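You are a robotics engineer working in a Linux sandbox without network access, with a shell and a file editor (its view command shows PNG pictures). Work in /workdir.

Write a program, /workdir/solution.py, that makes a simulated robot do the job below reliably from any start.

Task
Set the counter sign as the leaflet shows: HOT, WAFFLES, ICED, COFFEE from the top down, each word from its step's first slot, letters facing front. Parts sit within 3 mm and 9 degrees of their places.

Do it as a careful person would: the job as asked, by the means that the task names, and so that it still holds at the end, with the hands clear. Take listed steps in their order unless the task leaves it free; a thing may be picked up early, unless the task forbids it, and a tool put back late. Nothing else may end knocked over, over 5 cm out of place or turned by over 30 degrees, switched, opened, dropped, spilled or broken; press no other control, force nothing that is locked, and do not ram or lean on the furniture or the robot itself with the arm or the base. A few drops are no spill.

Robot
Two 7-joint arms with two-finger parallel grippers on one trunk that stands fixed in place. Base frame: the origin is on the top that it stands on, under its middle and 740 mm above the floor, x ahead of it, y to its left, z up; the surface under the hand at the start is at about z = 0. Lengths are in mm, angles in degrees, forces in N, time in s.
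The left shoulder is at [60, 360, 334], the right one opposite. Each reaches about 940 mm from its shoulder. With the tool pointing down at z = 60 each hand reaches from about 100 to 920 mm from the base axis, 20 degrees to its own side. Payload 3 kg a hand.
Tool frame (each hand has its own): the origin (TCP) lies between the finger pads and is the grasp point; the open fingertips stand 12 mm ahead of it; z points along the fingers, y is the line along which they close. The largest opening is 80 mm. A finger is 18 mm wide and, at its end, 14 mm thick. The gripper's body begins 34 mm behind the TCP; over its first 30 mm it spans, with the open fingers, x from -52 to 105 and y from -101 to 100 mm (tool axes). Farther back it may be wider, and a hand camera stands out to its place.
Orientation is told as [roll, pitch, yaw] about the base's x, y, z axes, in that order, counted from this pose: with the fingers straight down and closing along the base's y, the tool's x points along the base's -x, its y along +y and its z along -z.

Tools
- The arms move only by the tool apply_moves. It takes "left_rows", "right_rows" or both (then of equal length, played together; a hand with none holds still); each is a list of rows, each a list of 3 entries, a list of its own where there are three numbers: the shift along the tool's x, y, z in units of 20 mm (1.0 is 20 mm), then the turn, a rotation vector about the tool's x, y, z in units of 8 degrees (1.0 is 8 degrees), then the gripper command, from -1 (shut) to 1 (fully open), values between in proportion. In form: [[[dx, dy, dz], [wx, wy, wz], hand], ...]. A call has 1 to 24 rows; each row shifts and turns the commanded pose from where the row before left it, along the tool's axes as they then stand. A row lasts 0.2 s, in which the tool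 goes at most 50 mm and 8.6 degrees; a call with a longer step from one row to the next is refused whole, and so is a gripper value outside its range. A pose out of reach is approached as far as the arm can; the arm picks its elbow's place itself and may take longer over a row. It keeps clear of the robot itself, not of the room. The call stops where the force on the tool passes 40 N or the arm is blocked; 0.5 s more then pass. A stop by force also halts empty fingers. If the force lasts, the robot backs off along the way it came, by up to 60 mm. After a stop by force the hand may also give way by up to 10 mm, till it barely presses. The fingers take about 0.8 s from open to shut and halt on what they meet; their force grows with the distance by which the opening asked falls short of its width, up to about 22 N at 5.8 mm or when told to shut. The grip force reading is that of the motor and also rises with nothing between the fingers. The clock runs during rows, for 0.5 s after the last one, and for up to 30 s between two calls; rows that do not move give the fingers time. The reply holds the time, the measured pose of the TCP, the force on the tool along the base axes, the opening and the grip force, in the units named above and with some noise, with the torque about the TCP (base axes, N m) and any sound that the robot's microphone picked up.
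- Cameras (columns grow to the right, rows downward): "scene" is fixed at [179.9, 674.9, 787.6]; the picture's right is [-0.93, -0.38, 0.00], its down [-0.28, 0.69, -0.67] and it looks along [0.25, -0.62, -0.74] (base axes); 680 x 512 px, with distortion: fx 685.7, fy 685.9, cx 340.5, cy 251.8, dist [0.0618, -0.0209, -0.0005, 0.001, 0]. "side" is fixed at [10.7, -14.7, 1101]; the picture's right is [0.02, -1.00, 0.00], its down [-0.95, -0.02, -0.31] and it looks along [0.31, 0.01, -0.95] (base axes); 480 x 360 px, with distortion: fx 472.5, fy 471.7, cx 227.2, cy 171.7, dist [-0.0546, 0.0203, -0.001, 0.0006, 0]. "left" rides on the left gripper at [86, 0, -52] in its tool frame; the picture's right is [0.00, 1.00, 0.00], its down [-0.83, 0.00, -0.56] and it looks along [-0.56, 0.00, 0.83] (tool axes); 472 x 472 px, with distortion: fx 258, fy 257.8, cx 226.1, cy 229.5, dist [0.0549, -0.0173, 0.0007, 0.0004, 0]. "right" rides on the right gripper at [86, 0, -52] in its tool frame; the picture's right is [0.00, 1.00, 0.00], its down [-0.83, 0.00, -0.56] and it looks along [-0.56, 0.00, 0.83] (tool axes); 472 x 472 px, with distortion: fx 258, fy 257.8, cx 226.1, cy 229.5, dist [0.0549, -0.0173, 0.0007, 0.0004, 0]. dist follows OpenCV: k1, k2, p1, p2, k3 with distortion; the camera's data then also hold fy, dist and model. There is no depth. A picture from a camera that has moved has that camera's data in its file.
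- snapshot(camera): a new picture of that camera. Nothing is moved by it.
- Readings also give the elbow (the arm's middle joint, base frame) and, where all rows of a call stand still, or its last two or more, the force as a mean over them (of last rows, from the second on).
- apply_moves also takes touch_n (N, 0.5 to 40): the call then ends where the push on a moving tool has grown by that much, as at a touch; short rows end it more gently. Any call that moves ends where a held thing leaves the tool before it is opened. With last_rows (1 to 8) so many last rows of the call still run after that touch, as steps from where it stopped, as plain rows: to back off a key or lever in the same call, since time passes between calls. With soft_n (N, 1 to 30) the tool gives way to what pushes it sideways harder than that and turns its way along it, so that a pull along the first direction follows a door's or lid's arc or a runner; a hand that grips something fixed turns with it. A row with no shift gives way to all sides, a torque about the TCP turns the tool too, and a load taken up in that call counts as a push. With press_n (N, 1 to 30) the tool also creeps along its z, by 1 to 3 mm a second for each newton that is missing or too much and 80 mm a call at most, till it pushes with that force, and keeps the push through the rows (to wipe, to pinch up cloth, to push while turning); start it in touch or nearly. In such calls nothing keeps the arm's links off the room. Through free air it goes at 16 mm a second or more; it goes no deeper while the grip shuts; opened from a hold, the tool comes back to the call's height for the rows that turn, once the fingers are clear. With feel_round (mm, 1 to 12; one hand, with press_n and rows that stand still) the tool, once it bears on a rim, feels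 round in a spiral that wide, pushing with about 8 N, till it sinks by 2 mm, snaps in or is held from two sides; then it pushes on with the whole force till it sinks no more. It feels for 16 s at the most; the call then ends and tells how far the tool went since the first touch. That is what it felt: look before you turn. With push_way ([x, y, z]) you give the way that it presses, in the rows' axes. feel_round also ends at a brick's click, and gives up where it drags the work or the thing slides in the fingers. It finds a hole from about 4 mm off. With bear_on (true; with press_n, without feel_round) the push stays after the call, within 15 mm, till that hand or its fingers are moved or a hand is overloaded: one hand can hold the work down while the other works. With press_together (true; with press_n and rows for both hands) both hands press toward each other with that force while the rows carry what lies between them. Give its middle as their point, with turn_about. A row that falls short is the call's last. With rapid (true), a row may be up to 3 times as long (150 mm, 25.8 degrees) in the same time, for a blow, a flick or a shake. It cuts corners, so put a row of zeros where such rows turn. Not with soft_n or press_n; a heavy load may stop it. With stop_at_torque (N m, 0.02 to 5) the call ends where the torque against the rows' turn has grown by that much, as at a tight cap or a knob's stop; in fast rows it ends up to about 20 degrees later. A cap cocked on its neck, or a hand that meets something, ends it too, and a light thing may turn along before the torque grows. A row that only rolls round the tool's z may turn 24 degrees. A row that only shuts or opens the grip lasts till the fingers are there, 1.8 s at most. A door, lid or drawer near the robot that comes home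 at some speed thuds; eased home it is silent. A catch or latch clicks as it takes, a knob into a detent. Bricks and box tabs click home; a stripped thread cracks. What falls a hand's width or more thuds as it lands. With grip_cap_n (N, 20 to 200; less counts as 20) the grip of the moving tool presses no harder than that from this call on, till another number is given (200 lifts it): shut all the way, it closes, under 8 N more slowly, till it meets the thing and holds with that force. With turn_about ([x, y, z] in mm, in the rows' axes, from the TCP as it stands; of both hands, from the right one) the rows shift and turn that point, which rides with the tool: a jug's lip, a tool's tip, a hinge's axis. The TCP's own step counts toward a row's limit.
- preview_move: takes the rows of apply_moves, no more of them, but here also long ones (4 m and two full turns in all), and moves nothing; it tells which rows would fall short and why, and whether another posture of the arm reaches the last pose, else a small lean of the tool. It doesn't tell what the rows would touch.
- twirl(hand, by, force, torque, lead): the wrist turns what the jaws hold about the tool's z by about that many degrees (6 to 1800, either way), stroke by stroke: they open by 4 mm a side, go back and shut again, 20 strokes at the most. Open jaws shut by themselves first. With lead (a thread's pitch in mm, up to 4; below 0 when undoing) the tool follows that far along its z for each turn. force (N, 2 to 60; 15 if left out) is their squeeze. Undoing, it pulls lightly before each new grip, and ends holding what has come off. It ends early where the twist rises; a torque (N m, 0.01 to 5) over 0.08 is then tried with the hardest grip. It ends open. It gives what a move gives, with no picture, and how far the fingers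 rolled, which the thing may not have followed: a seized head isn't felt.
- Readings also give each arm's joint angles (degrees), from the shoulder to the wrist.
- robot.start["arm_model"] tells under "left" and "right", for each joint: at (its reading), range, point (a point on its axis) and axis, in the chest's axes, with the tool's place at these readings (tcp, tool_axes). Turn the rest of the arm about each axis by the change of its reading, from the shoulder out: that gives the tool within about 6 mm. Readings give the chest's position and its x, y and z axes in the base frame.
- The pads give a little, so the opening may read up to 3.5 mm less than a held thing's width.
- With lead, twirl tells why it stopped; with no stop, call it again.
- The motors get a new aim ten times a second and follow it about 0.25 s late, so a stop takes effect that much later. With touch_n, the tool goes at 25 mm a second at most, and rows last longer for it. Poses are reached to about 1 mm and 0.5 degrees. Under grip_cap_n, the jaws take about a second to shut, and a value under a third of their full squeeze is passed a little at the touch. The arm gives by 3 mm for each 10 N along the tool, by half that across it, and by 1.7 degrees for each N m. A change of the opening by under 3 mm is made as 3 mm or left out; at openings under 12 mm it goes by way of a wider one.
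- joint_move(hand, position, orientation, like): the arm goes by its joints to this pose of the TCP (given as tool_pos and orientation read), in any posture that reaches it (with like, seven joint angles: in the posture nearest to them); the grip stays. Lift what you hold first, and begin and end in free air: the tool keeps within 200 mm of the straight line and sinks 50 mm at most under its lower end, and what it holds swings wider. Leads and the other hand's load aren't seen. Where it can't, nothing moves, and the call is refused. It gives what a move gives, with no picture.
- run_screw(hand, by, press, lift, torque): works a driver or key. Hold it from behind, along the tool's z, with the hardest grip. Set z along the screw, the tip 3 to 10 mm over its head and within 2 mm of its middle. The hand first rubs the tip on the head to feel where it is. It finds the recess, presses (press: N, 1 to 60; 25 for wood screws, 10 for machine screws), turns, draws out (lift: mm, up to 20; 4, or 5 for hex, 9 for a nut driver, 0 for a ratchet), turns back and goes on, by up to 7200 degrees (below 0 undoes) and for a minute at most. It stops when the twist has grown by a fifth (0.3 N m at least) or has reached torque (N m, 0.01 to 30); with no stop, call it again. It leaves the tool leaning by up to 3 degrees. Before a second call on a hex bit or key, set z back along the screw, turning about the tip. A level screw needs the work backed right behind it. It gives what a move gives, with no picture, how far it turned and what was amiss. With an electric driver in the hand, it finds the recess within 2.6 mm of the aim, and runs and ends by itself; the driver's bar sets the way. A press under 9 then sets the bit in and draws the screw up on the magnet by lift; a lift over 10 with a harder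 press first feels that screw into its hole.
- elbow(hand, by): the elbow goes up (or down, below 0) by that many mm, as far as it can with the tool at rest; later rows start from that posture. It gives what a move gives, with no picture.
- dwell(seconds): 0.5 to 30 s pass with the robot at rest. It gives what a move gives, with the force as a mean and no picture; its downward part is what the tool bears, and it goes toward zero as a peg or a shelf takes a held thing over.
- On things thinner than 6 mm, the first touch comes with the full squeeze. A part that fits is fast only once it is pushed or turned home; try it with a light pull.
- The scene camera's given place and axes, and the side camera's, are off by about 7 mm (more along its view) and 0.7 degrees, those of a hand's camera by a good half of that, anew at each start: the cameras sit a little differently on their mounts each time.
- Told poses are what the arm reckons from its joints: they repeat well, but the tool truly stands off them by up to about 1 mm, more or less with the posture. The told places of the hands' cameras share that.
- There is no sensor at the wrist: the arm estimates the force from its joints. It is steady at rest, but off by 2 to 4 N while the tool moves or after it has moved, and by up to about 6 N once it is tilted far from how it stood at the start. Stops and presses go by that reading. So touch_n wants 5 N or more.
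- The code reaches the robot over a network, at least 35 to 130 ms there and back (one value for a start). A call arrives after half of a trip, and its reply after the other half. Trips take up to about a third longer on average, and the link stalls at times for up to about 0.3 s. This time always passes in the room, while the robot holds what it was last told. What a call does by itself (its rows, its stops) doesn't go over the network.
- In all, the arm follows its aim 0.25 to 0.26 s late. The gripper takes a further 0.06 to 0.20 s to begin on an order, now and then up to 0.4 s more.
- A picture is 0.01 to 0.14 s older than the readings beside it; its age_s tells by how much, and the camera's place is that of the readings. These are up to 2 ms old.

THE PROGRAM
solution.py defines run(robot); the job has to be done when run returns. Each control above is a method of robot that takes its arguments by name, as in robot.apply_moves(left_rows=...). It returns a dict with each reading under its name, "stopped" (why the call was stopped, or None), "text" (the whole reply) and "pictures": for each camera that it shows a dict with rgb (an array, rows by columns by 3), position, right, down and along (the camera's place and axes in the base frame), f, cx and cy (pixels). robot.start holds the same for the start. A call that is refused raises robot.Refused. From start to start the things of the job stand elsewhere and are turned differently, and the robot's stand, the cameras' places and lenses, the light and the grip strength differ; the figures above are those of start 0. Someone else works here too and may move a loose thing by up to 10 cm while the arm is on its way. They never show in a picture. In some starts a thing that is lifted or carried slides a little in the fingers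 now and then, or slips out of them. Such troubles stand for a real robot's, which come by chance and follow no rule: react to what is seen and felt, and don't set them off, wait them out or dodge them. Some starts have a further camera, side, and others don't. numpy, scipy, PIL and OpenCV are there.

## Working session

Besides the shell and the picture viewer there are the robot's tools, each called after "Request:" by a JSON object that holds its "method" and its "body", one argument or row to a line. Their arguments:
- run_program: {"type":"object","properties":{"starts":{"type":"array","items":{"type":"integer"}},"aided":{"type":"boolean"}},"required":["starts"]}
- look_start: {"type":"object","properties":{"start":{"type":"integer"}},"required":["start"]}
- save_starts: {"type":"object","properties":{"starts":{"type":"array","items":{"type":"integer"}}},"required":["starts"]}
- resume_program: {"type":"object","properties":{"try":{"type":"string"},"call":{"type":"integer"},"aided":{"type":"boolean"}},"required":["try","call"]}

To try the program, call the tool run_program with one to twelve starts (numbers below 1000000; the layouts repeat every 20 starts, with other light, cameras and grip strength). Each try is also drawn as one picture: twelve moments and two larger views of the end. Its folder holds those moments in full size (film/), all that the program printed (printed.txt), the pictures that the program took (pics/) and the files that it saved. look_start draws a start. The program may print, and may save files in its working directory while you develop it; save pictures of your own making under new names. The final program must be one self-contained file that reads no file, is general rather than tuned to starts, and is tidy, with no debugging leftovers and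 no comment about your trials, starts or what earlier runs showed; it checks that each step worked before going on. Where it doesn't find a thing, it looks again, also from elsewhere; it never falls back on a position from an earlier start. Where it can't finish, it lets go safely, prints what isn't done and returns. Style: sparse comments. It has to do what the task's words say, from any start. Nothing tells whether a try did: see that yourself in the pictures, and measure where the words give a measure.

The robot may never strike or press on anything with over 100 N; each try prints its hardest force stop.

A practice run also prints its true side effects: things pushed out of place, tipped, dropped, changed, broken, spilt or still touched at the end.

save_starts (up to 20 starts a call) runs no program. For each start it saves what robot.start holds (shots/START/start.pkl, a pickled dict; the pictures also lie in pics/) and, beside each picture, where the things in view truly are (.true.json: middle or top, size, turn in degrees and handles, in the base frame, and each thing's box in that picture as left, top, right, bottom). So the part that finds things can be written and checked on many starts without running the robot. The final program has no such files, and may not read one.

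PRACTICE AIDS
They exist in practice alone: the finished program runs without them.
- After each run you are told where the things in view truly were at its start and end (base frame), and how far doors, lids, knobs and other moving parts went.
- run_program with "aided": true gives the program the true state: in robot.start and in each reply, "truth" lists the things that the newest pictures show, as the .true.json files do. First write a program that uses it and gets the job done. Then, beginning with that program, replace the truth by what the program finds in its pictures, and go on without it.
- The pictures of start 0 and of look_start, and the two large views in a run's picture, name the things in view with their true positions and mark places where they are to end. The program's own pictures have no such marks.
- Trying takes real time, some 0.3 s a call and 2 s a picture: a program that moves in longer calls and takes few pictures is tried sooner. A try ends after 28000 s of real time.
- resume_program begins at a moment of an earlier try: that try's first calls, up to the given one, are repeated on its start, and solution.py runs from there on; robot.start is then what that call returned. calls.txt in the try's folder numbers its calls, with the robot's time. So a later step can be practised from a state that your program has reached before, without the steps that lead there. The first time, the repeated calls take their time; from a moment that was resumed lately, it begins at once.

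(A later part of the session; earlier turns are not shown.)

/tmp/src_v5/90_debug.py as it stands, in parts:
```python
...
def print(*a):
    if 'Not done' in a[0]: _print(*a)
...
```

```bash
cd /workdir; grep -h "  seat " runs/02[4-7]*/out.txt | sed 's/.*\[//; s/\]//; s/doubt//; s/of//' | python3 -c "
import sys,numpy as np
a=np.array([l.split() for l in sys.stdin],float); np.set_printoptions(precision=2,suppress=True,linewidth=150); print(len(a),a.mean(0),a.std(0)); print('z',np.sort(a[:,2])[-12:]); b=a[a[:,3]>=8]; print('share',np.sort(b[:,4])[:12]); print('n<8',(a[:,3]<8).sum()); print('doubt',np.sort(a[:,5])[-8:]); print('read range',np.sort(a[a[:,6]>0,6])[:10], (a[:,6]>0).sum())"
grep -h "  refit " runs/027*/out.txt | sed 's/.*\[//; s/\]//' | python3 -c "
import sys,numpy as np
a=np.array([l.split() for l in sys.stdin],float); np.set_printoptions(precision=2,suppress=True,linewidth=150); print(len(a),a.std(0),np.abs(a).max(0)); print('share',np.sort(a[:,7])[:15])"
grep -h "  stand " runs/027*/out.txt | sed 's/.*stand \[//; s/[][]//g' | python3 -c "
import sys,numpy as np
a=np.array([l.split() for l in sys.stdin],float); np.set_printoptions(precision=2,suppress=True,linewidth=150); print(len(a),a.std(0),np.abs(a).max(0)); print('share',np.sort(a[:,5])[:15]); print('count',np.sort(a[:,4])[:15])"
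grep -h "in hand" runs/027*/out.txt | sed 's/.*hand \[//; s/[][]//g' | python3 -c "
import sys,numpy as np
a=np.array([l.split() for l in sys.stdin],float); np.set_printoptions(precision=2,suppress=True,linewidth=150); print(len(a),a.std(0),np.abs(a).max(0)); print('share',np.sort(a[:,7])[:15]); print('z',np.sort(a[:,2])[:15])"
```

```text
850 [-0.03  0.1   0.73 14.85  0.97  0.   19.44] [ 0.51  0.44  0.64  3.43  0.06  0.   19.99]
z [2.25 2.28 2.36 2.52 2.55 2.6  2.75 2.78 2.8  2.89 3.19 3.23]
share [0.71 0.71 0.71 0.72 0.72 0.77 0.78 0.78 0.79 0.79 0.79 0.79]
n<8 0
doubt [0. 0. 0. 0. 0. 0. 0. 0.]
read range [40. 40. 40. 40. 40. 40. 40. 40. 40. 40.] 413
482 [0.5  0.56 0.2  0.   0.   0.58 2.55 0.07] [ 2.24  2.27  0.92  0.    0.    2.56 20.    1.  ]
share [0.67 0.67 0.67 0.67 0.69 0.7  0.7  0.71 0.73 0.73 0.73 0.79 0.79 0.79 0.8 ]
403 [ 0.37  0.37  0.42  0.13 21.8   0.04  0.02  0.02  0.05] [  1.61   1.82   1.28   0.79 118.     1.     0.14   0.19   0.35]
share [0.75 0.82 0.83 0.84 0.86 0.86 0.86 0.86 0.87 0.87 0.88 0.88 0.88 0.88 0.88]
count [16. 17. 17. 17. 18. 23. 25. 25. 25. 25. 26. 26. 26. 26. 26.]
443 [0.29 0.27 0.55 0.65 0.54 0.47 2.08 0.06 2.71] [ 0.83  1.47  7.53  3.54  4.6   1.73 17.    1.   25.5 ]
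share [0.71 0.73 0.75 0.75 0.79 0.79 0.79 0.82 0.82 0.82 0.82 0.82 0.82 0.82 0.82]
z [-7.53 -3.52 -2.84 -2.65 -2.42 -2.39 -2.15 -1.63 -1.5  -1.25 -1.19 -1.14 -0.85 -0.83 -0.8 ]
```

```bash
cd /workdir; grep -B9 -A12 "in hand.*-7.53" runs/027*/out.txt | grep -v "view" | sed 's/np.float64//g; s/runs.027_//; s/.out.txt//' | cut -c1-140; for f in runs/02[4-7]*/out.txt; do echo -n "$f: "; grep "in hand" $f | sed 's/.*hand \[//; s/[][]//g' | awk '$3<-1.2 {printf "%s ", $3}'; echo; done | sed 's/runs.//; s/.out.txt//'
```

```text
start103- 667.8   refit [-0.3  -0.22  0.28  0.    0.   -0.18] 12 1.00
start103- 668.7     mv rows l [480. 310.  70.] [ 0.19 -0.17 -0.56] gap 27.8
start103- 670.1     mv rows l [480. 310.  51.] [ 0.59 -0.37  0.14] gap 27.8
start103- 671.3     mv rows l [480. 310.  51.] [ 0.34 -0.18  0.21] gap 13.8
start103- 671.3   gap 13.8 [0.26 0.49 0.24]
start103- 673.3     mv rows l [480. 310. 191.] [-0.65 -0.13  0.46] gap 13.2
start103- 675.5     mv joint l [497.  92. 198.] [ 0.09  1.12 -0.22] gap 13.0
start103- 677.7     mv joint l [ 391. -135.  191.] [ 0.74  0.7  -0.24] gap 13.0
start103: 677.7   in hand [-0.14  0.04 -7.53] [ 0.08 -0.95 -0.25] 10 0.91 13.0
start103- 677.7   stand [ 0.96 -0.38  0.51 -0.02] 36 1.00 [0.08 0.07 0.11]
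start103- 680.4     mv rows l [ 392. -135.  161.] [ 0.39  0.27 -0.36] gap 13.0
start103- 680.4   in hand [-0.05  0.09 -0.08] [-0.18  0.33  0.16] 7 1.00 13.0
start103- 680.4   stand [ 0.15  0.06  0.86 -0.04] 67 0.97 [0.05 0.04 0.06]
start103- 681.6     mv rows l [ 392. -135.  152.] [ 0.24  0.22 -0.04] gap 13.0
start103- 683.1     mv rows l [ 392. -135.  139.] [0.34 0.12 0.76] gap 13.0
start103- 683.1   down [ 0.11  0.34 -1.26] [0.7, -0.1, 2.0]
start103- 684.3     mv rows l [ 392. -135.  139.] [0.05 0.29 0.77] gap 17.6
start103- 685.3     mv rows l [ 392. -135.  165.] [-0.16  0.52  0.08] gap 18.1
start103- 685.3   seat S [-0.19  0.53  0.99] 10 0.90 doubt 0 of 0
024_start80: -2.81 
024_start81: -3.66 
024_start83: -2.77 
024_start85: 
025_start82: 
025_start84: 
025_start86: -1.6 -2.77 -1.23 -4.55 -1.23 -1.43 
025_start88: 
026_start87: -5.9 -5.61 -6.02 
026_start88: 
026_start89: 
026_start90: -3.53 
027_start100: 
027_start101: -1.25 -2.84 
027_start102: -2.65 
027_start103: -7.53 
027_start104: 
027_start105: -2.39 -1.63 
027_start106: 
027_start107: 
027_start108: -3.52 -2.15 -1.5 
027_start109: -2.42 
```

```bash
cd /workdir; wc -l src/*; cat build.sh; cat dev/sub.py; cat src/50_scene.py
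```

```text
  173 src/10_base.py
  271 src/20_view.py
   78 src/30_tiles.py
   92 src/35_letters.py
   86 src/38_room.py
   78 src/40_arm.py
  142 src/45_arm.py
  263 src/50_scene.py
  267 src/60_plan.py
  476 src/70_job.py
   51 src/90_debug.py
 1977 total
#!/bin/bash
cd /workdir
if [ "$1" = final ]; then cat src/[0-8]*.py | grep -v '#DBG' > solution.py; else cat src/*.py > solution.py; fi
python3 -m py_compile solution.py && wc -l solution.py
def sub(p,*pairs):
    p='/workdir/src/'+p; s=open(p).read()
    for a,b in pairs:
        assert a in s,(p,a)
        s=s.replace(a,b)
    open(p,'w').write(s)


# ---------------------------------------------------------------- what is known of the table

class Tile:
    """A loose tile. Once its letter is read, its frame is the tile's own."""

    def __init__(self, frame, upright=0.0, askew=False):
        self.frame, self.askew = frame, askew
        self.scores = np.zeros((len(LETTERS), len(FLIPS)))
        self.scores[:, 1::2] -= upright
        self.letter = None
        self.read_from = []
        self.searches = self.moves = 0
        self.failures = Counter()

    @property
    def box(self):
        return self.frame, TILE_HALF


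class Scene:
    def __init__(self):
        self.stand = None
        self.stand_lost = False
        self.trays = {}
        self.leaflets = []
        self.loose = []
        self.lost = []
        self.seated = {}
        self.room = None

    def seat(self, step, slot):
        return seat_pose(self.stand, step, slot)

    def things(self, skip=None):
        """Everything that stands up from the table."""
        boxes = self.leaflets + [tile.box for tile in self.loose if tile is not skip]
        if self.stand is not None:
            boxes += stand_boxes(self.stand) + [(self.seat(*key), TILE_HALF) for key in self.seated]
        return boxes

    def solids(self, skip=None):
        return Boxes(self.things(skip) + FIXTURES
                     + [box for tray in self.trays.values() for box in tray_boxes(tray)])

    def floor(self, points):
        """The height of the table, tray or step under these points."""
        height = np.zeros(np.shape(points)[:-1])
        plates = [tray_boxes(tray)[0] for tray in self.trays.values()] + stand_boxes(self.stand)
        for frame, half in plates:
            over = (np.abs(carry(inverse(frame), points)[..., :2]) < half[:2]).all(axis=-1)
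            height = np.where(over, frame[2, 3] + half[2], height)
        return height

    def measure_room(self):
        """The stretch of table that the things on it show to be free of walls."""
        corners = np.concatenate([carry(tray, lattice((-1, 1), (-1, 1), [0]) * (*TRAY_HALF, 0))
                                  for tray in self.trays.values()])
        self.room = (corners[:, 0].max() + 170, corners[:, 1].min() - 120, corners[:, 1].max() + 120)

    def safe_height(self):
        """Above this nothing is in the way, even if the stand has been pushed aside."""
        if self.room is None:
            return 230.0
        if self.lost or self.strays():
            return STEP_TOPS[-1] + 2 * TILE_HALF[2] + 12
        tops = [STEP_TOPS[step] + 2 * TILE_HALF[2] - SLOT_DEPTH for step, _ in self.seated]
        return max(STEP_TOPS + tuple(tops)) + 12

    def missing(self):
        return sum(map(len, WORDS)) - len(self.seated) - len(self.loose)

    def open_slots(self, step):
        return [(step, slot) for slot in range(len(WORDS[step])) if (step, slot) not in self.seated]

    def unread(self):
        return [tile for tile in self.loose if tile.letter is None]

    def loose_near(self, frames, reach):
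        """The loose tiles round these places, the nearest first."""
        gaps = {tile: min((distance(tile.frame, frame) for frame in frames), default=0)
                for tile in self.loose}
        return sorted((tile for tile in gaps if 0 < gaps[tile] < reach), key=gaps.get)

    def name_tiles(self):
        """Gives each tile its letter once that is clearly the likeliest of those left."""
        while True:
            left = Counter("".join(WORDS))
            left.subtract(tile.letter for tile in [*self.seated.values(), *self.loose])
            spent = np.array([[-15.0 * (left[letter] < 1)] for letter in LETTERS])
            best = (6.0, None, None)
            for tile in self.unread():
                scores = (tile.scores + spent).ravel()
                second, first = np.argsort(scores)[-2:]
                if scores[first] - scores[second] > best[0]:
                    best = (scores[first] - scores[second], tile, first)
            _, tile, index = best
            if tile is None:
                return
            tile.letter = LETTERS[index // len(FLIPS)]
            tile.frame = tile.frame @ FLIPS[index % len(FLIPS)]
            dbg('  named', tile.letter, tile.frame[:3, 3], '%.0f' % yaw_of(tile.frame), 'margin %.0f' % best[0])  #DBG

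    def fit_tile(self, frame, views, skip=None, freedom=(4, 4, 0.7, 0, 0, 6), reaches=(4, 2.5, 1.5),
                 lit_top=False):
        things = self.things(skip)
        sights = [tile_sight(view, frame, things, lit_top) for view in views]
        return Fit(frame, sights, freedom, reaches)

    def refit(self, tile, view, play, reaches=(3, 1.5)):
        tilt = 4 * tile.askew
        freedom = (play, play, 0.3 + tilt / 2, tilt, tilt, 1.5 * play)
        return self.fit_tile(tile.frame, [view], tile, freedom, reaches)

    def lose(self, tile):
        dbg('  LOST', tile.letter, tile.frame[:3, 3])  #DBG
        if tile in self.loose:
            self.loose.remove(tile)
        tile.searches = 0
        self.lost.append(tile)

    def review(self, view):
        """Gives up the stand and the tiles that this picture shows to have left their places."""
        if distance(view.frame, self.stand) < 450:
            fit = fit_stand(self.stand, [view], self.seated, [tile.box for tile in self.loose], (3, 1.5))
            if len(fit.agree) >= 25 and (fit.share < 0.45 or distance(fit.frame, self.stand) > 6):
                dbg('  STAND LOST', len(fit.agree), fit.share, fit.step[:3])  #DBG
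                self.stand_lost = True
                return
        for tile in list(self.loose):
            if distance(view.frame, tile.frame) < 380:
                fits = (self.refit(tile, view, *way) for way in ((1.5, (3, 1.5)), (3, (6, 3, 1.5))))
                if all(len(fit.agree) >= 12 and fit.share < 0.45 for fit in fits):
                    self.lose(tile)

    def check_seat(self, view, key, read=False):
        """Gives up a slot whose tile this picture shows to be gone, too high or of another letter."""
        tile = self.seated.pop(key)
        tile.frame = self.seat(*key)
        fit = self.fit_tile(tile.frame, [view], None, (0.7, 0.7, 3, 1, 1, 1), (5, 3, 1.5))
        scores = read_tile(view, fit.frame, self.things()) if read else np.zeros_like(tile.scores)
        doubt = scores.max() - scores[LETTERS.index(tile.letter), 0]
        dbg('  seat', tile.letter, fit.step[:3], len(fit.agree), '%.2f' % fit.share, 'doubt %.0f of %.0f' % (doubt, np.ptp(scores)))  #DBG
        if len(fit.agree) >= 8 and fit.share < 0.4:
            self.lose(tile)
        elif doubt > 20:
            self.loose.append(Tile(tile.frame))
        elif fit.count >= 8 and fit.step[2] > 3:
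            tile.frame = fit.frame
            self.loose.append(tile)
        else:
            self.seated[key] = tile

    def on_stand(self, frame):
        return bool(self.floor(frame[:3, 3]) > TRAY_FLOOR)

    def strays(self):
        """The loose tiles that have come to rest on the stand."""
        return [tile for tile in self.loose if self.on_stand(tile.frame)]

    def add(self, tile):
        """Enters a tile that was found; one that has not moved after all keeps its letter."""
        frame = tile.frame
        if self.lost:
            old = min(self.lost, key=lambda lost: distance(lost.frame, frame))
            self.lost.remove(old)
            tile.moves = old.moves
            for flip in FLIPS if old.letter and distance(old.frame, frame) < 4 else ():
                if np.linalg.norm(turn_between(old.frame, frame @ flip)) < 10:
                    tile.frame, tile.letter, tile.failures = frame @ flip, old.letter, old.failures
        self.loose.append(tile)

    def read_letters(self, view):
        for tile in self.unread():
            fit = self.refit(tile, view, 1.5)
            if fit.share > 0.65:
                others = [(frame, half + 1) for frame, half in self.things(tile)]
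                tile.scores += read_tile(view, fit.frame, others)
        self.name_tiles()

    def add_standing(self, views, middle, half=280.0):
        """Adds the standing tiles that all these pictures agree on."""
        height = TRAY_FLOOR + 2 * TILE_HALF[2]
        for place, yaw, _ in find_tops(views[0], views[0].grey, middle, half, height)[:60]:
            place[2] = min(self.floor(place), TRAY_FLOOR) + TILE_HALF[2]
            things = self.things()
            if not self.missing():
                return
            if Boxes(things).clearance(place[None])[0] < 5 or not views[0].shows(place + UP * 22, things):
                continue
            fit = self.fit_tile(level_pose(place, yaw), views, freedom=(5, 5, 1.5, 0, 0, 8), lit_top=True)
            if fit.share > 0.8 and fit.count >= 14 and abs(fit.step[2]) < 4:
                frame = self.fit_tile(level_pose((*fit.frame[:2, 3], place[2]), yaw_of(fit.frame)),
                                      views, freedom=(5, 5, 0, 0, 0, 8), lit_top=True).frame
                self.add(Tile(frame, upright=10.0))
                dbg('  tile', frame[:3, 3], '%.0f' % yaw_of(frame), fit.count, '%.2f %.1f' % (fit.share, fit.step[2]))  #DBG

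    def seeds(self, view, middle, half):
        """Rough poses of unknown tiles in this picture, with any side up, on the table or a step."""
        known, seeds, areas = Boxes(self.things()), [], [(0.0, middle, half)]
        if spread(self.stand[:2, 3] - middle) < half + 120:
            areas += [(frame[2, 3] * 2, frame[:2, 3], 150.0) for frame, _ in stand_boxes(self.stand)]
        for side, (ground, centre, span) in itertools.product(np.eye(3), areas):
            sizes = np.rint(2 * lying_axes(side)[1]).astype(int)
            tops = find_tops(view, view.rgb[..., 2], centre, span, ground + sizes[2] + 2, sizes, 0.03)
            for top, yaw, score in tops[:40]:
                near = self.floor(top + lattice((-12, 0, 12), (-12, 0, 12), [0]))
                frame = resting_pose(np.r_[top[:2], ground or min(near[4], TRAY_FLOOR)], side, yaw)
                if (np.abs(near - ground).min() < 5 and known.clearance(frame[None, :3, 3])[0] > 3
                        and not known.hide(top[None], view.eye, 0)[0]):
                    seeds.append((score, frame))
        return [frame for _, frame in sorted(seeds, key=lambda seed: -seed[0])[:20]]

    def pale(self, frame, views):
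        """Whether the upper face of a tile in this pose shows much paler than the stand."""
        axes, half = lying_axes(upper_side(frame))
        top = carry(frame @ axes, lattice((-0.8, 0, 0.8), (-0.7, 0, 0.7), [1]) * half)
        steps = carry(self.stand, [slot_middle(*key) - (0, 15, 0) for key in SLOTS])
        ratios = []
        for view in views:
            seen = [view.project(points[view.shows(points, self.things())]) for points in (top, steps)]
            if min(map(len, seen)) > 4:
                face, wood = (np.median(view.sample(view.grey, pixels)) for pixels in seen)
                ratios.append(face / wood)
        return bool(ratios) and np.median(ratios) > 1.35

    def add_fallen(self, views, middle, half):
        """Adds tiles in any pose that all these pictures agree on, the clearest first."""
        seeds = [seed for view in views for seed in self.seeds(view, middle, half)]
        seats = [self.seat(*key) for key in SLOTS if key not in self.seated]
        seeds += [seat for seat in seats if self.pale(seat, views)]
        finds = []
        for seed in seeds:
            for tilt, bonus in ((0, 1.15), (8, 1.0)):
                freedom = (5, 5, 0.5 + tilt / 2, tilt, tilt, 8)
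                fit = self.fit_tile(seed, views, None, freedom, (5, 3))
                if fit.share > 0.45:
                    fit = self.fit_tile(fit.frame, views, None, freedom, (3, 2, 1.5))
                    finds.append((fit.support * fit.share * bonus, fit, tilt > 0))
        for _, fit, askew in sorted(finds, key=lambda find: -find[0]):
            core = carry(fit.frame, lattice((-8, 0, 8), [0], (-16, 0, 16)))
            core = core[core[:, 2] > fit.frame[2, 3] - 10]  # the foot may be in a slot
            if (self.missing() and fit.share > 0.75 and fit.count >= 20
                    and self.solids().clearance(core).min() > 2
                    and (not self.on_stand(fit.frame) or self.pale(fit.frame, views))):
                dbg('  fallen', fit.frame[:3, 3], fit.frame[2, :3], askew, fit.count, '%.2f %.1f' % (fit.share, fit.support))  #DBG
                self.add(Tile(fit.frame, askew=askew))

    def free_spots(self, tile, radius, away=0.0):
        """Places on the trays and the table with level room around them, the nearest first."""
        front, right, left = self.room
        spots = lattice(np.arange(190, front - 70, 30), np.arange(right + 110, left - 110, 30), [6])
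        uneven = self.things(tile)
        for tray in self.trays.values():
            spots = np.r_[spots, carry(tray, lattice((-60, -50, 50, 60), np.arange(-100, 101, 25), [6]))]
            uneven += tray_boxes(tray)[1:] + [(tray @ pose((x, 0, 0)), np.array([13, 112, 10]))
                                              for x in RAILS]
        spots = spots[Boxes(uneven).clearance(spots) > radius]
        spots[:, 2] = self.floor(spots)
        far = np.linalg.norm(spots - tile.frame[:3, 3], axis=1)
        cost = far + 500 * (spots[:, 2] == 0) + 1000 * (far < away)
        return spots[np.argsort(cost)]
```

```bash
cd /workdir; cat src/70_job.py
```

```text
# ---------------------------------------------------------------- the job

class Job:
    def __init__(self, robot):
        readings = dict(robot.start)
        self.arms = [Arm(robot, hand, readings) for hand in HANDS]
        self.scene = Scene()
        self.proved = set()  # the steps whose words have been read back
        self.doubts = Counter()
        self.pushes = 0
        self.scans = []  # places still to be searched for missing tiles

    # ------------------------------------------------------------ getting about

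    def park(self, arm):
        if arm.busy:
            self.hover(arm, tool_pose((500, 330 * arm.side, 540)), alone=False)
            arm.busy = False

    def hover(self, arm, goal, opening=None, alone=True):
        """Takes the hand to the goal, or as far down toward it as is safe without a look."""
        for other in self.arms if alone else ():
            if other is not arm:
                self.park(other)
        points = arm.points(opening or 0)
        way = (route(self.scene, arm, arm.aim, goal, points)
               or route(self.scene, arm, arm.aim, goal, points, slack=6.0))
        if way is None:
            raise Trouble(f"the {arm.hand} arm has no way to {goal[:3, 3].round()}")
        arm.busy = True
        if distance(arm.aim, way[0]) > 1:
            arm.move(way[0], step=20)
        for hop in way[1]:
            self.feel_hold(arm)
            arm.swing(*hop)
        end, changed = lifted(goal, points, self.scene.safe_height()), False
        if opening and not arm.held:
            changed, arm.opening = abs(opening - arm.gap) > 3, opening
        if changed or distance(arm.aim, end) > 6:
            arm.move(end, step=20)

    def descend(self, arm, goal, step=10.0):
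        if distance(arm.aim, goal) > 3:
            arm.move(goal, step, touch_n=12)

    def retreat(self, arm):
        goal = lifted(arm.aim, arm.points(), self.scene.safe_height() + 4)
        if distance(arm.aim, goal) > 1:
            arm.play(sweep(arm.aim, goal, step=15))

    def look(self, arm):
        """Takes a picture, and checks in it the held tile and what else it shows."""
        self.feel_hold(arm)
        view = arm.look()
        if arm.held:
            self.see_hold(arm, view)
            view.blinds.append((view.tool @ inverse(arm.hold), TILE_HALF + 1))
        if self.scene.room and not self.scene.stand_lost:
            self.scene.review(view)
        return view

    def check_scene(self, arm):
        """Takes a picture, and gives up the step in hand if it shows that something has moved."""
        known, view = len(self.scene.loose), self.look(arm)
        if self.scene.stand_lost or len(self.scene.loose) < known:
            raise Trouble("something has been moved")
        return view

    def look_first(self, options):
        """A picture from the first of these arms and poses that has a way there, or None."""
        for arm, tool in options:
            try:
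                self.hover(arm, tool, 80.0)
                self.descend(arm, lifted(tool, arm.points(), 0 if self.scene.room else 200))
                return self.look(arm)
            except Trouble as trouble:
                dbg('  no look', trouble)  #DBG
                self.retreat(arm)
        return None

    def look_down(self, place, reach, earlier):
        arms = [arm for arm in self.arms if arm.held] or self.arms
        avoid = [view.eye for view in earlier]
        return self.look_first(overhead_views(self.scene, arms, place, reach, avoid))

    # ------------------------------------------------------------ the first look round

    def survey(self):
        scene = self.scene = Scene()
        for arm in self.arms:
            self.park(arm)
        pairs = []
        for arm in self.arms:
            self.calibrate(arm)
            pairs.append(self.survey_side(arm))
        scene.measure_room()
        self.plan_scans()
        for arm, views in zip(self.arms, pairs):
            scene.add_standing(views, scene.trays[arm.hand][:2, 3])
        dbg('missing', scene.missing())  #DBG

    def calibrate(self, arm):
        """Finds the stand, and with it how the camera sits on the hand."""
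        for x, y in ((400, 20), (430, 170), (430, -130), (500, 60)):
            first = self.look_first([(arm, tool_pose((x, y * arm.side, 330), -20 * arm.side, 25))])
            if first is None:
                continue
            arm.mount = mount_from_pads(first)
            stand, views = find_stand(first, (x - 50, y * arm.side))[0], [first]
            for yaw in (-90, -160):
                tools = []
                for turn, out, pitch in itertools.product((0, 20, 40), (0, 50), (20, 5)):
                    tool = tool_pose((0, 0, 0), (yaw + turn) * arm.side, pitch)
                    eye = stand[:3, 3] + (out, 0, 350) + tool[:3, 0] * (50, 50, 0)
                    tools.append((arm, shifted(tool, eye - tool[:3, :3] @ arm.mount[:3, 3])))
                views += filter(None, [self.look_first(tools)])
            fit = fit_stand(stand, views, reaches=(6, 4, 2.5, 1.5), calibrate=True)
            dbg('calib', arm.hand, len(views), fit.share, fit.frame[:3, 3], yaw_of(fit.frame), fit.step[6:])  #DBG
            if fit.share > 0.8 and len(views) > 1:
                arm.mount = arm.mount @ fit.mount
                self.scene.stand = levelled(fit.frame)
                return
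        raise Trouble("the stand was not found")

    def survey_side(self, arm):
        """Finds the tray on this arm's side, and the leaflet if it stands there."""
        scene = self.scene
        for x, y in ((420, 260), (380, 220), (440, 300)):
            views = [self.look_first([(arm, tool_pose((x, (y + out) * arm.side, 330), 0, 25))])
                     for out in (0, 60)]
            tray = find_tray(views, (350, (y + 30) * arm.side)) if all(views) else None
            if tray is not None:
                scene.trays[arm.hand] = tray
                points = raised_points(*views)
                leaflet = find_leaflet(points[(Boxes(stand_boxes(scene.stand)).clearance(points) > 15)
                                              & (scene.floor(points) * (points[:, 2] < 70) == 0)])
                dbg('tray', tray[:2, 3], yaw_of(tray), leaflet and (leaflet[0][:3, 2], carry(leaflet[0], (0, -165, 27))))  #DBG
                scene.leaflets += [leaflet] if leaflet else []
                return views
        raise Trouble(f"no tray was found on the {arm.hand}")

    # ------------------------------------------------------------ looking again

    def plan_scans(self):
        front, right, left = self.scene.room
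        self.scans = [(tray[:3, 3], 280) for tray in self.scene.trays.values()]
        self.scans += [(place, 330) for place in
                       lattice((260, front - 150), np.linspace(right + 170, left - 170, 4))]

    def refind_stand(self):
        scene, views = self.scene, []
        for shift in (0, 0, 120, -120):
            view = self.look_down(scene.stand[:3, 3] + (0, shift, 80), 330, views)
            if view is None:
                continue
            views.append(view)
            for stand in [scene.stand] + find_stand(view, scene.stand[:2, 3], scene.seated, 270)[:3]:
                fit = fit_stand(stand, views[-2:], scene.seated, reaches=(6, 4, 2.5, 1.5))
                dbg('  refind', fit.frame[:3, 3], yaw_of(fit.frame), fit.count, fit.share)  #DBG
                if fit.share > 0.75 and fit.count > 25:
                    scene.stand, scene.stand_lost = levelled(fit.frame), False
                    return
        raise Trouble("the stand was not found again")

    def search(self, place, reach):
        """Looks over the table round this place for tiles that are not accounted for."""
        dbg('SEARCH', place, reach)  #DBG
        place, views = np.array([*place[:2], 0.0]), []
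        place[2] = self.scene.floor(place + lattice((-30, 30), (-30, 30), [0])).max() + 15
        for _ in range(3):
            views += filter(None, [self.look_down(place, reach, views)])
        if len(views) > 1 and not self.scene.stand_lost:
            self.scene.add_fallen(views, place[:2], 0.7 * reach)

    def read_more(self):
        """Takes one more picture of the fronts of unread tiles. Tells whether there was one."""
        faces = []
        for tile in self.scene.unread():
            odds = np.exp(tile.scores - tile.scores.max()).sum(axis=0)
            for side in (0, 2):
                face = tile.frame @ FLIPS[side]
                chance = odds[side:side + 2].sum() / odds.sum()
                if chance > 0.05 and face[2, 1] < 0.7 and len(tile.read_from) < 6:
                    faces.append((chance * (1.5 + face[0, 1]) / (1 + len(tile.read_from)), face, tile))
        faces.sort(key=lambda entry: -entry[0])
        for index, (_, _, tile) in enumerate(faces):
            order = [faces[index]] + faces[:index] + faces[index + 1:]
            weights = np.array([entry[0] for entry in order])
            weights[0] *= 2
            view = self.look_first(reading_views(self.scene, self.arms, [entry[1] for entry in order],
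                                                 weights, tile.read_from))
            if view:
                dbg('read', tile.frame[:3, 3], view.tool[:3, 3], heading(view.tool))  #DBG
                tile.read_from.append(view.eye)
                self.scene.read_letters(view)
                return True
        return False

    def proofread(self, step):
        """Reads a finished word back from the front and gives up the slots that are wrong."""
        scene, keys = self.scene, [(step, slot) for slot in range(len(WORDS[step]))]
        faces = [scene.seat(*key) for key in keys]
        faces.insert(0, faces.pop(len(faces) // 2))
        view = self.look_first(reading_views(scene, self.arms, faces, np.ones(len(faces)), []))
        if scene.stand_lost:
            return
        for key in keys if view and self.doubts[step] < 3 else ():
            scene.check_seat(view, key, read=True)
        if scene.open_slots(step):
            self.doubts[step] += 1
        else:
            self.proved.add(step)

    # ------------------------------------------------------------ handling a tile

    def feel_hold(self, arm):
        if arm.held:
            frame = arm.tool @ inverse(arm.hold)
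            if arm.gap < arm.grip.width / 2:
                arm.held.frame = shifted(frame, (arm.held.frame - frame)[:3, 3] / 2)
                self.let_go(arm, 40)
                raise Trouble("a tile has slipped out")
            arm.held.frame = frame

    def see_hold(self, arm, view):
        """Follows the held tile where it has slid in the fingers."""
        frame, things, fits = view.tool @ inverse(arm.hold), self.scene.things(), {}
        for slide in (0, 1, 2, 3, 4, 5.5, 7):
            guess = shifted(frame, -UP * slide)
            fit = Fit(guess, [tile_sight(view, guess, things)], (0.4, 1, 0.4, 2, 3, 2), (2.5, 1.5),
                      axes=frame[:3, :3])
            fits[fit] = fit.support - 0.04 * slide - 0.1 * (slide > 0)
        fit = max(fits, key=fits.get)
        dbg('  in hand', carry(inverse(frame), fit.frame[:3, 3]), fit.step[3:6], fit.count, '%.2f' % fit.share, arm.gap)  #DBG
        arm.hold_known = fit.share > 0.5 or len(fit.agree) < 5
        if fit.share > 0.5:
            arm.hold = inverse(fit.frame) @ view.tool

    def let_go(self, arm, opening, frame=None):
        """Opens the fingers on a tile that now rests in this pose, or else somewhere below."""
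        tile, arm.held = arm.held, None
        if frame is None:
            self.scene.lose(tile)
        else:
            tile.frame, tile.askew, tile.read_from = frame, False, []
            self.scene.loose.append(tile)
        arm.set_opening(opening)

    def aim_at(self, arm, tile, reaches):
        """Corrects a tile's place from a picture."""
        scene, view = self.scene, self.check_scene(arm)
        fit = scene.refit(tile, view, 4, reaches)
        dbg('  refit', fit.step[:6], fit.count, '%.2f' % fit.share)  #DBG
        if len(fit.agree) >= 5:
            if fit.share < 0.55:
                scene.lose(tile)
                raise Trouble("a tile is not where it was")
            tile.frame = fit.frame

    def pick(self, tile, grip):
        arm, scene = grip.arm, self.scene
        room = next((room for room in (AMPLE, ROOMY) if grip.fits(scene, tile, tile.frame, room)[0]), TIGHT)
        self.hover(arm, shifted(tile.frame @ grip.hold, UP * 70), grip.width + room[0])
        self.aim_at(arm, tile, (6, 3, 1.5))
        self.descend(arm, shifted(tile.frame @ grip.hold, UP * 22))
        self.aim_at(arm, tile, (4, 2))
        arm.move(shifted(tile.frame @ grip.hold, UP * 19))
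        if arm.play(sweep(arm.aim, tile.frame @ grip.hold, step=5), touch_n=10):
            if distance(arm.tool, tile.frame @ grip.hold) > 5:
                raise Trouble("the fingers met something on their way down")
            arm.rise(1)
        arm.set_opening(0)
        dbg('  gap', arm.gap, (inverse(tile.frame) @ arm.tool - grip.hold)[:3, 3])  #DBG
        if not -3.5 < arm.gap - grip.width < 1.5:
            scene.lose(tile)
            arm.set_opening(max(grip.width, arm.gap) + room[0])
            raise Trouble("the fingers did not close on the tile")
        scene.loose.remove(tile)
        off = (inverse(tile.frame) @ arm.tool - grip.hold)[:3, 3]
        closing = grip.hold[:3, 1]
        arm.held, arm.grip, arm.hold = tile, grip, shifted(grip.hold, off - closing * (off @ closing))

    def insert(self, arm, key):
        scene, views = self.scene, []

        def over(height):
            return shifted(arm.placing(scene.seat(*key)), UP * height)

        self.hover(arm, over(50))
        for height in (22, 13):
            views.append(self.look(arm))
            fit = fit_stand(scene.stand, views, scene.seated)
            dbg('  stand', fit.step[[0, 1, 2, 5]], fit.count, '%.2f' % fit.share, fit.error[:3])  #DBG
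            if scene.stand_lost or fit.share < 0.5:
                scene.stand_lost = True
                raise Trouble("the stand is not where it was")
            if not arm.hold_known:
                raise Trouble("the tile sits askew in the fingers")
            scene.stand = levelled(fit.frame)
            self.descend(arm, over(height), step=10 if height > 20 else 5)
        arm.play(sweep(arm.aim, over(0.5), step=3), touch_n=14)
        dbg('  down', (inverse(over(0)) @ arm.tool)[:3, 3], arm.read('ft_force'))  #DBG
        if (arm.tool - over(0))[2, 3] > 2.5:
            arm.move(over(11.5))
            arm.play([arm.aim] * 3, press_n=6, feel_round=3)
            dbg('  FEEL', (inverse(over(0)) @ arm.tool)[:3, 3], arm.read('ft_force'))  #DBG
        self.feel_hold(arm)
        if (arm.tool - over(0))[2, 3] > 4.5:
            raise Trouble("the tile does not go into its slot")
        scene.seated[key], arm.held = arm.held, None
        arm.set_opening(arm.grip.width + TIGHT[0])
        arm.rise(25)
        scene.check_seat(arm.look(), key)

    def put_down(self, arm, rest):
        self.hover(arm, shifted(arm.placing(rest), UP * 60))
        self.check_scene(arm)
        goal = arm.placing(rest)
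        if not arm.play(sweep(arm.aim, shifted(goal, UP * 8), step=10), touch_n=10):
            arm.play(sweep(arm.aim, shifted(goal, -UP), step=2), touch_n=6)
        dbg('  put', (arm.tool - goal)[:3, 3], arm.read('ft_force'))  #DBG
        self.feel_hold(arm)
        off = (arm.tool - goal)[:3, 3]
        if off[2] > 20:
            raise Trouble("something is in the way of the tile")
        landed = shifted(rest, off * (1, 1, 0)) if off[2] < 4 and arm.hold_known else None
        self.let_go(arm, arm.grip.width + 10, landed)
        arm.rise(40)

    def set_aside(self, arm):
        """Puts a tile that is still in the fingers on any free spot."""
        self.feel_hold(arm)
        scene, tile = self.scene, arm.held
        for side in (UP, np.array(arm.grip.key[1:4])):
            moves = itertools.islice(transfers(scene, tile, [arm.grip], side), tile.failures["aside"], None)
            for _, rest in moves:
                if route(scene, arm, arm.aim, arm.placing(rest), arm.points()):
                    tile.failures["aside"] += 1
                    self.put_down(arm, rest)
                    return
        tile.failures["aside"] = 0
        raise Trouble("there is no place for the tile in the fingers")

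    def release(self, arm):
        """Lowers the held tile wherever the hand is until it touches, and lets go."""
        arm.play(sweep(arm.aim, shifted(arm.aim, -UP * arm.aim[2, 3]), step=5), touch_n=6)
        self.let_go(arm, arm.grip.width + 10)
        self.retreat(arm)

    def carry_out(self, tile, grip, target, key=None):
        dbg('MOVE', tile.letter, tile.frame[:3, 3], '%.0f' % yaw_of(tile.frame), grip.key, key or target[:3, 3])  #DBG
        tile.moves += 1
        try:
            self.pick(tile, grip)
            if key:
                self.insert(grip.arm, key)
            else:
                self.put_down(grip.arm, target)
                tile.failures.clear()
        except Trouble:
            tile.failures[grip.key] += not self.scene.stand_lost
            raise

    def fill(self, key):
        """Moves a tile one stage toward this slot. Tells whether there was a way to."""
        scene, seat = self.scene, self.scene.seat(*key)
        seating = seating_grips(scene, self.arms, seat)
        if not seating:
            return self.shift_any(scene.loose_near([seat], 130), 3) or self.push_stand(key[0])
        tiles = [tile for tile in scene.loose if tile.letter == WORDS[key[0]][key[1]]]
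        moves = [(tile, *move) for tile in tiles
                 if (move := choose_move(scene, self.arms, tile, seating, seat))]
        if moves:
            tile, grip, target = min(moves, key=lambda move: (
                move[2] is not seat, -move[0].moves,
                np.linalg.norm(move[1].arm.kinematics.shoulder - move[0].frame[:3, 3])))
            self.carry_out(tile, grip, target, key if target is seat else None)
            return True
        return self.shift_any(scene.loose_near([tile.frame for tile in tiles], 130), 1)

    def shift_any(self, tiles, limit=MOST_MOVES):
        """Moves one of these tiles to an open place, or stands it up. Tells whether one was."""
        seating = seating_grips(self.scene, self.arms)
        for tile in sorted(tiles, key=lambda tile: tile.moves):
            move = tile.moves < limit and choose_move(self.scene, self.arms, tile, seating)
            if move:
                self.carry_out(tile, *move)
                return True
        return False

    def push_stand(self, step):
        """Eases the stand back where it has come too close to the robot. Tells whether it did."""
        plan = self.pushes < 3 and plan_push(self.scene, self.arms, self.scene.open_slots(step))
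        if plan:
            arm, tool, way = plan
            dbg('PUSH', arm.hand, tool[:3, 3], way)  #DBG
            self.pushes += 1
            self.hover(arm, tool, 80.0)
            self.check_scene(arm)
            self.descend(arm, tool)
            back, self.scene.stand_lost = self.scene.stand[:3, 1], True
            arm.play(sweep(arm.aim, shifted(tool, back * (way + 10)), step=3), touch_n=32)
            dbg('  pushed', arm.tool[:3, 3], arm.read('ft_force'))  #DBG
            arm.move(shifted(arm.aim, -4 * back))
            self.retreat(arm)
        return bool(plan)

    # ------------------------------------------------------------ the whole

    def advance(self):
        """Does the next thing that is to be done. Tells whether there was one."""
        scene = self.scene
        if scene.stand_lost:
            self.refind_stand()
        for tile in scene.lost:
            if tile.searches < 2:
                tile.searches += 1
                self.search(tile.frame[:3, 3], (280, 400)[tile.searches - 1])
                return True
        for arm in self.arms:
            if arm.held:
                self.set_aside(arm)
                return True
        if scene.missing() and self.scans:
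            self.search(*self.scans.pop(0))
            return True
        if not scene.missing():
            self.plan_scans()
        if self.shift_any(scene.strays()) or self.read_more() or self.shift_any(scene.unread()):
            return True
        for step in range(len(WORDS)):
            open_keys = scene.open_slots(step)
            if not open_keys and step not in self.proved:
                self.proofread(step)
                return True
            if any(self.fill(key) for key in open_keys):
                return True
        return False

    def attempt(self, action, *arguments):
        """Returns what the action returns; after trouble, lifts the hands clear and returns None."""
        try:
            return action(*arguments)
        except Exception as trouble:  # whatever went wrong, the hands have to get clear
            print(f"Trouble: {trouble}.")
            dbg('TROUBLE', trouble if isinstance(trouble, Trouble) else 'EXC ' + traceback.format_exc())  #DBG
        self.proved.clear()
        for arm in self.arms:
            with contextlib.suppress(Trouble):
                self.retreat(arm)
        return None

    def run(self):
        troubles = 0
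        for _ in range(2):
            if self.scene.room is None:
                self.attempt(self.survey)
        for _ in range(300 if self.scene.room else 0):
            busy = self.attempt(self.advance)
            troubles += busy is None
            if busy is False or troubles > 40:
                break
        for arm in self.arms:
            for action in (self.set_aside, self.set_aside, self.release):
                if arm.held:
                    self.attempt(action, arm)
            self.attempt(self.park, arm)
        for step, word in enumerate(WORDS):
            left = [word[slot] for _, slot in self.scene.open_slots(step)]
            print(f"Not done: {word} lacks {', '.join(left)}." if left else f"{word} is set.")


def run(robot):
    Job(robot).run()
```

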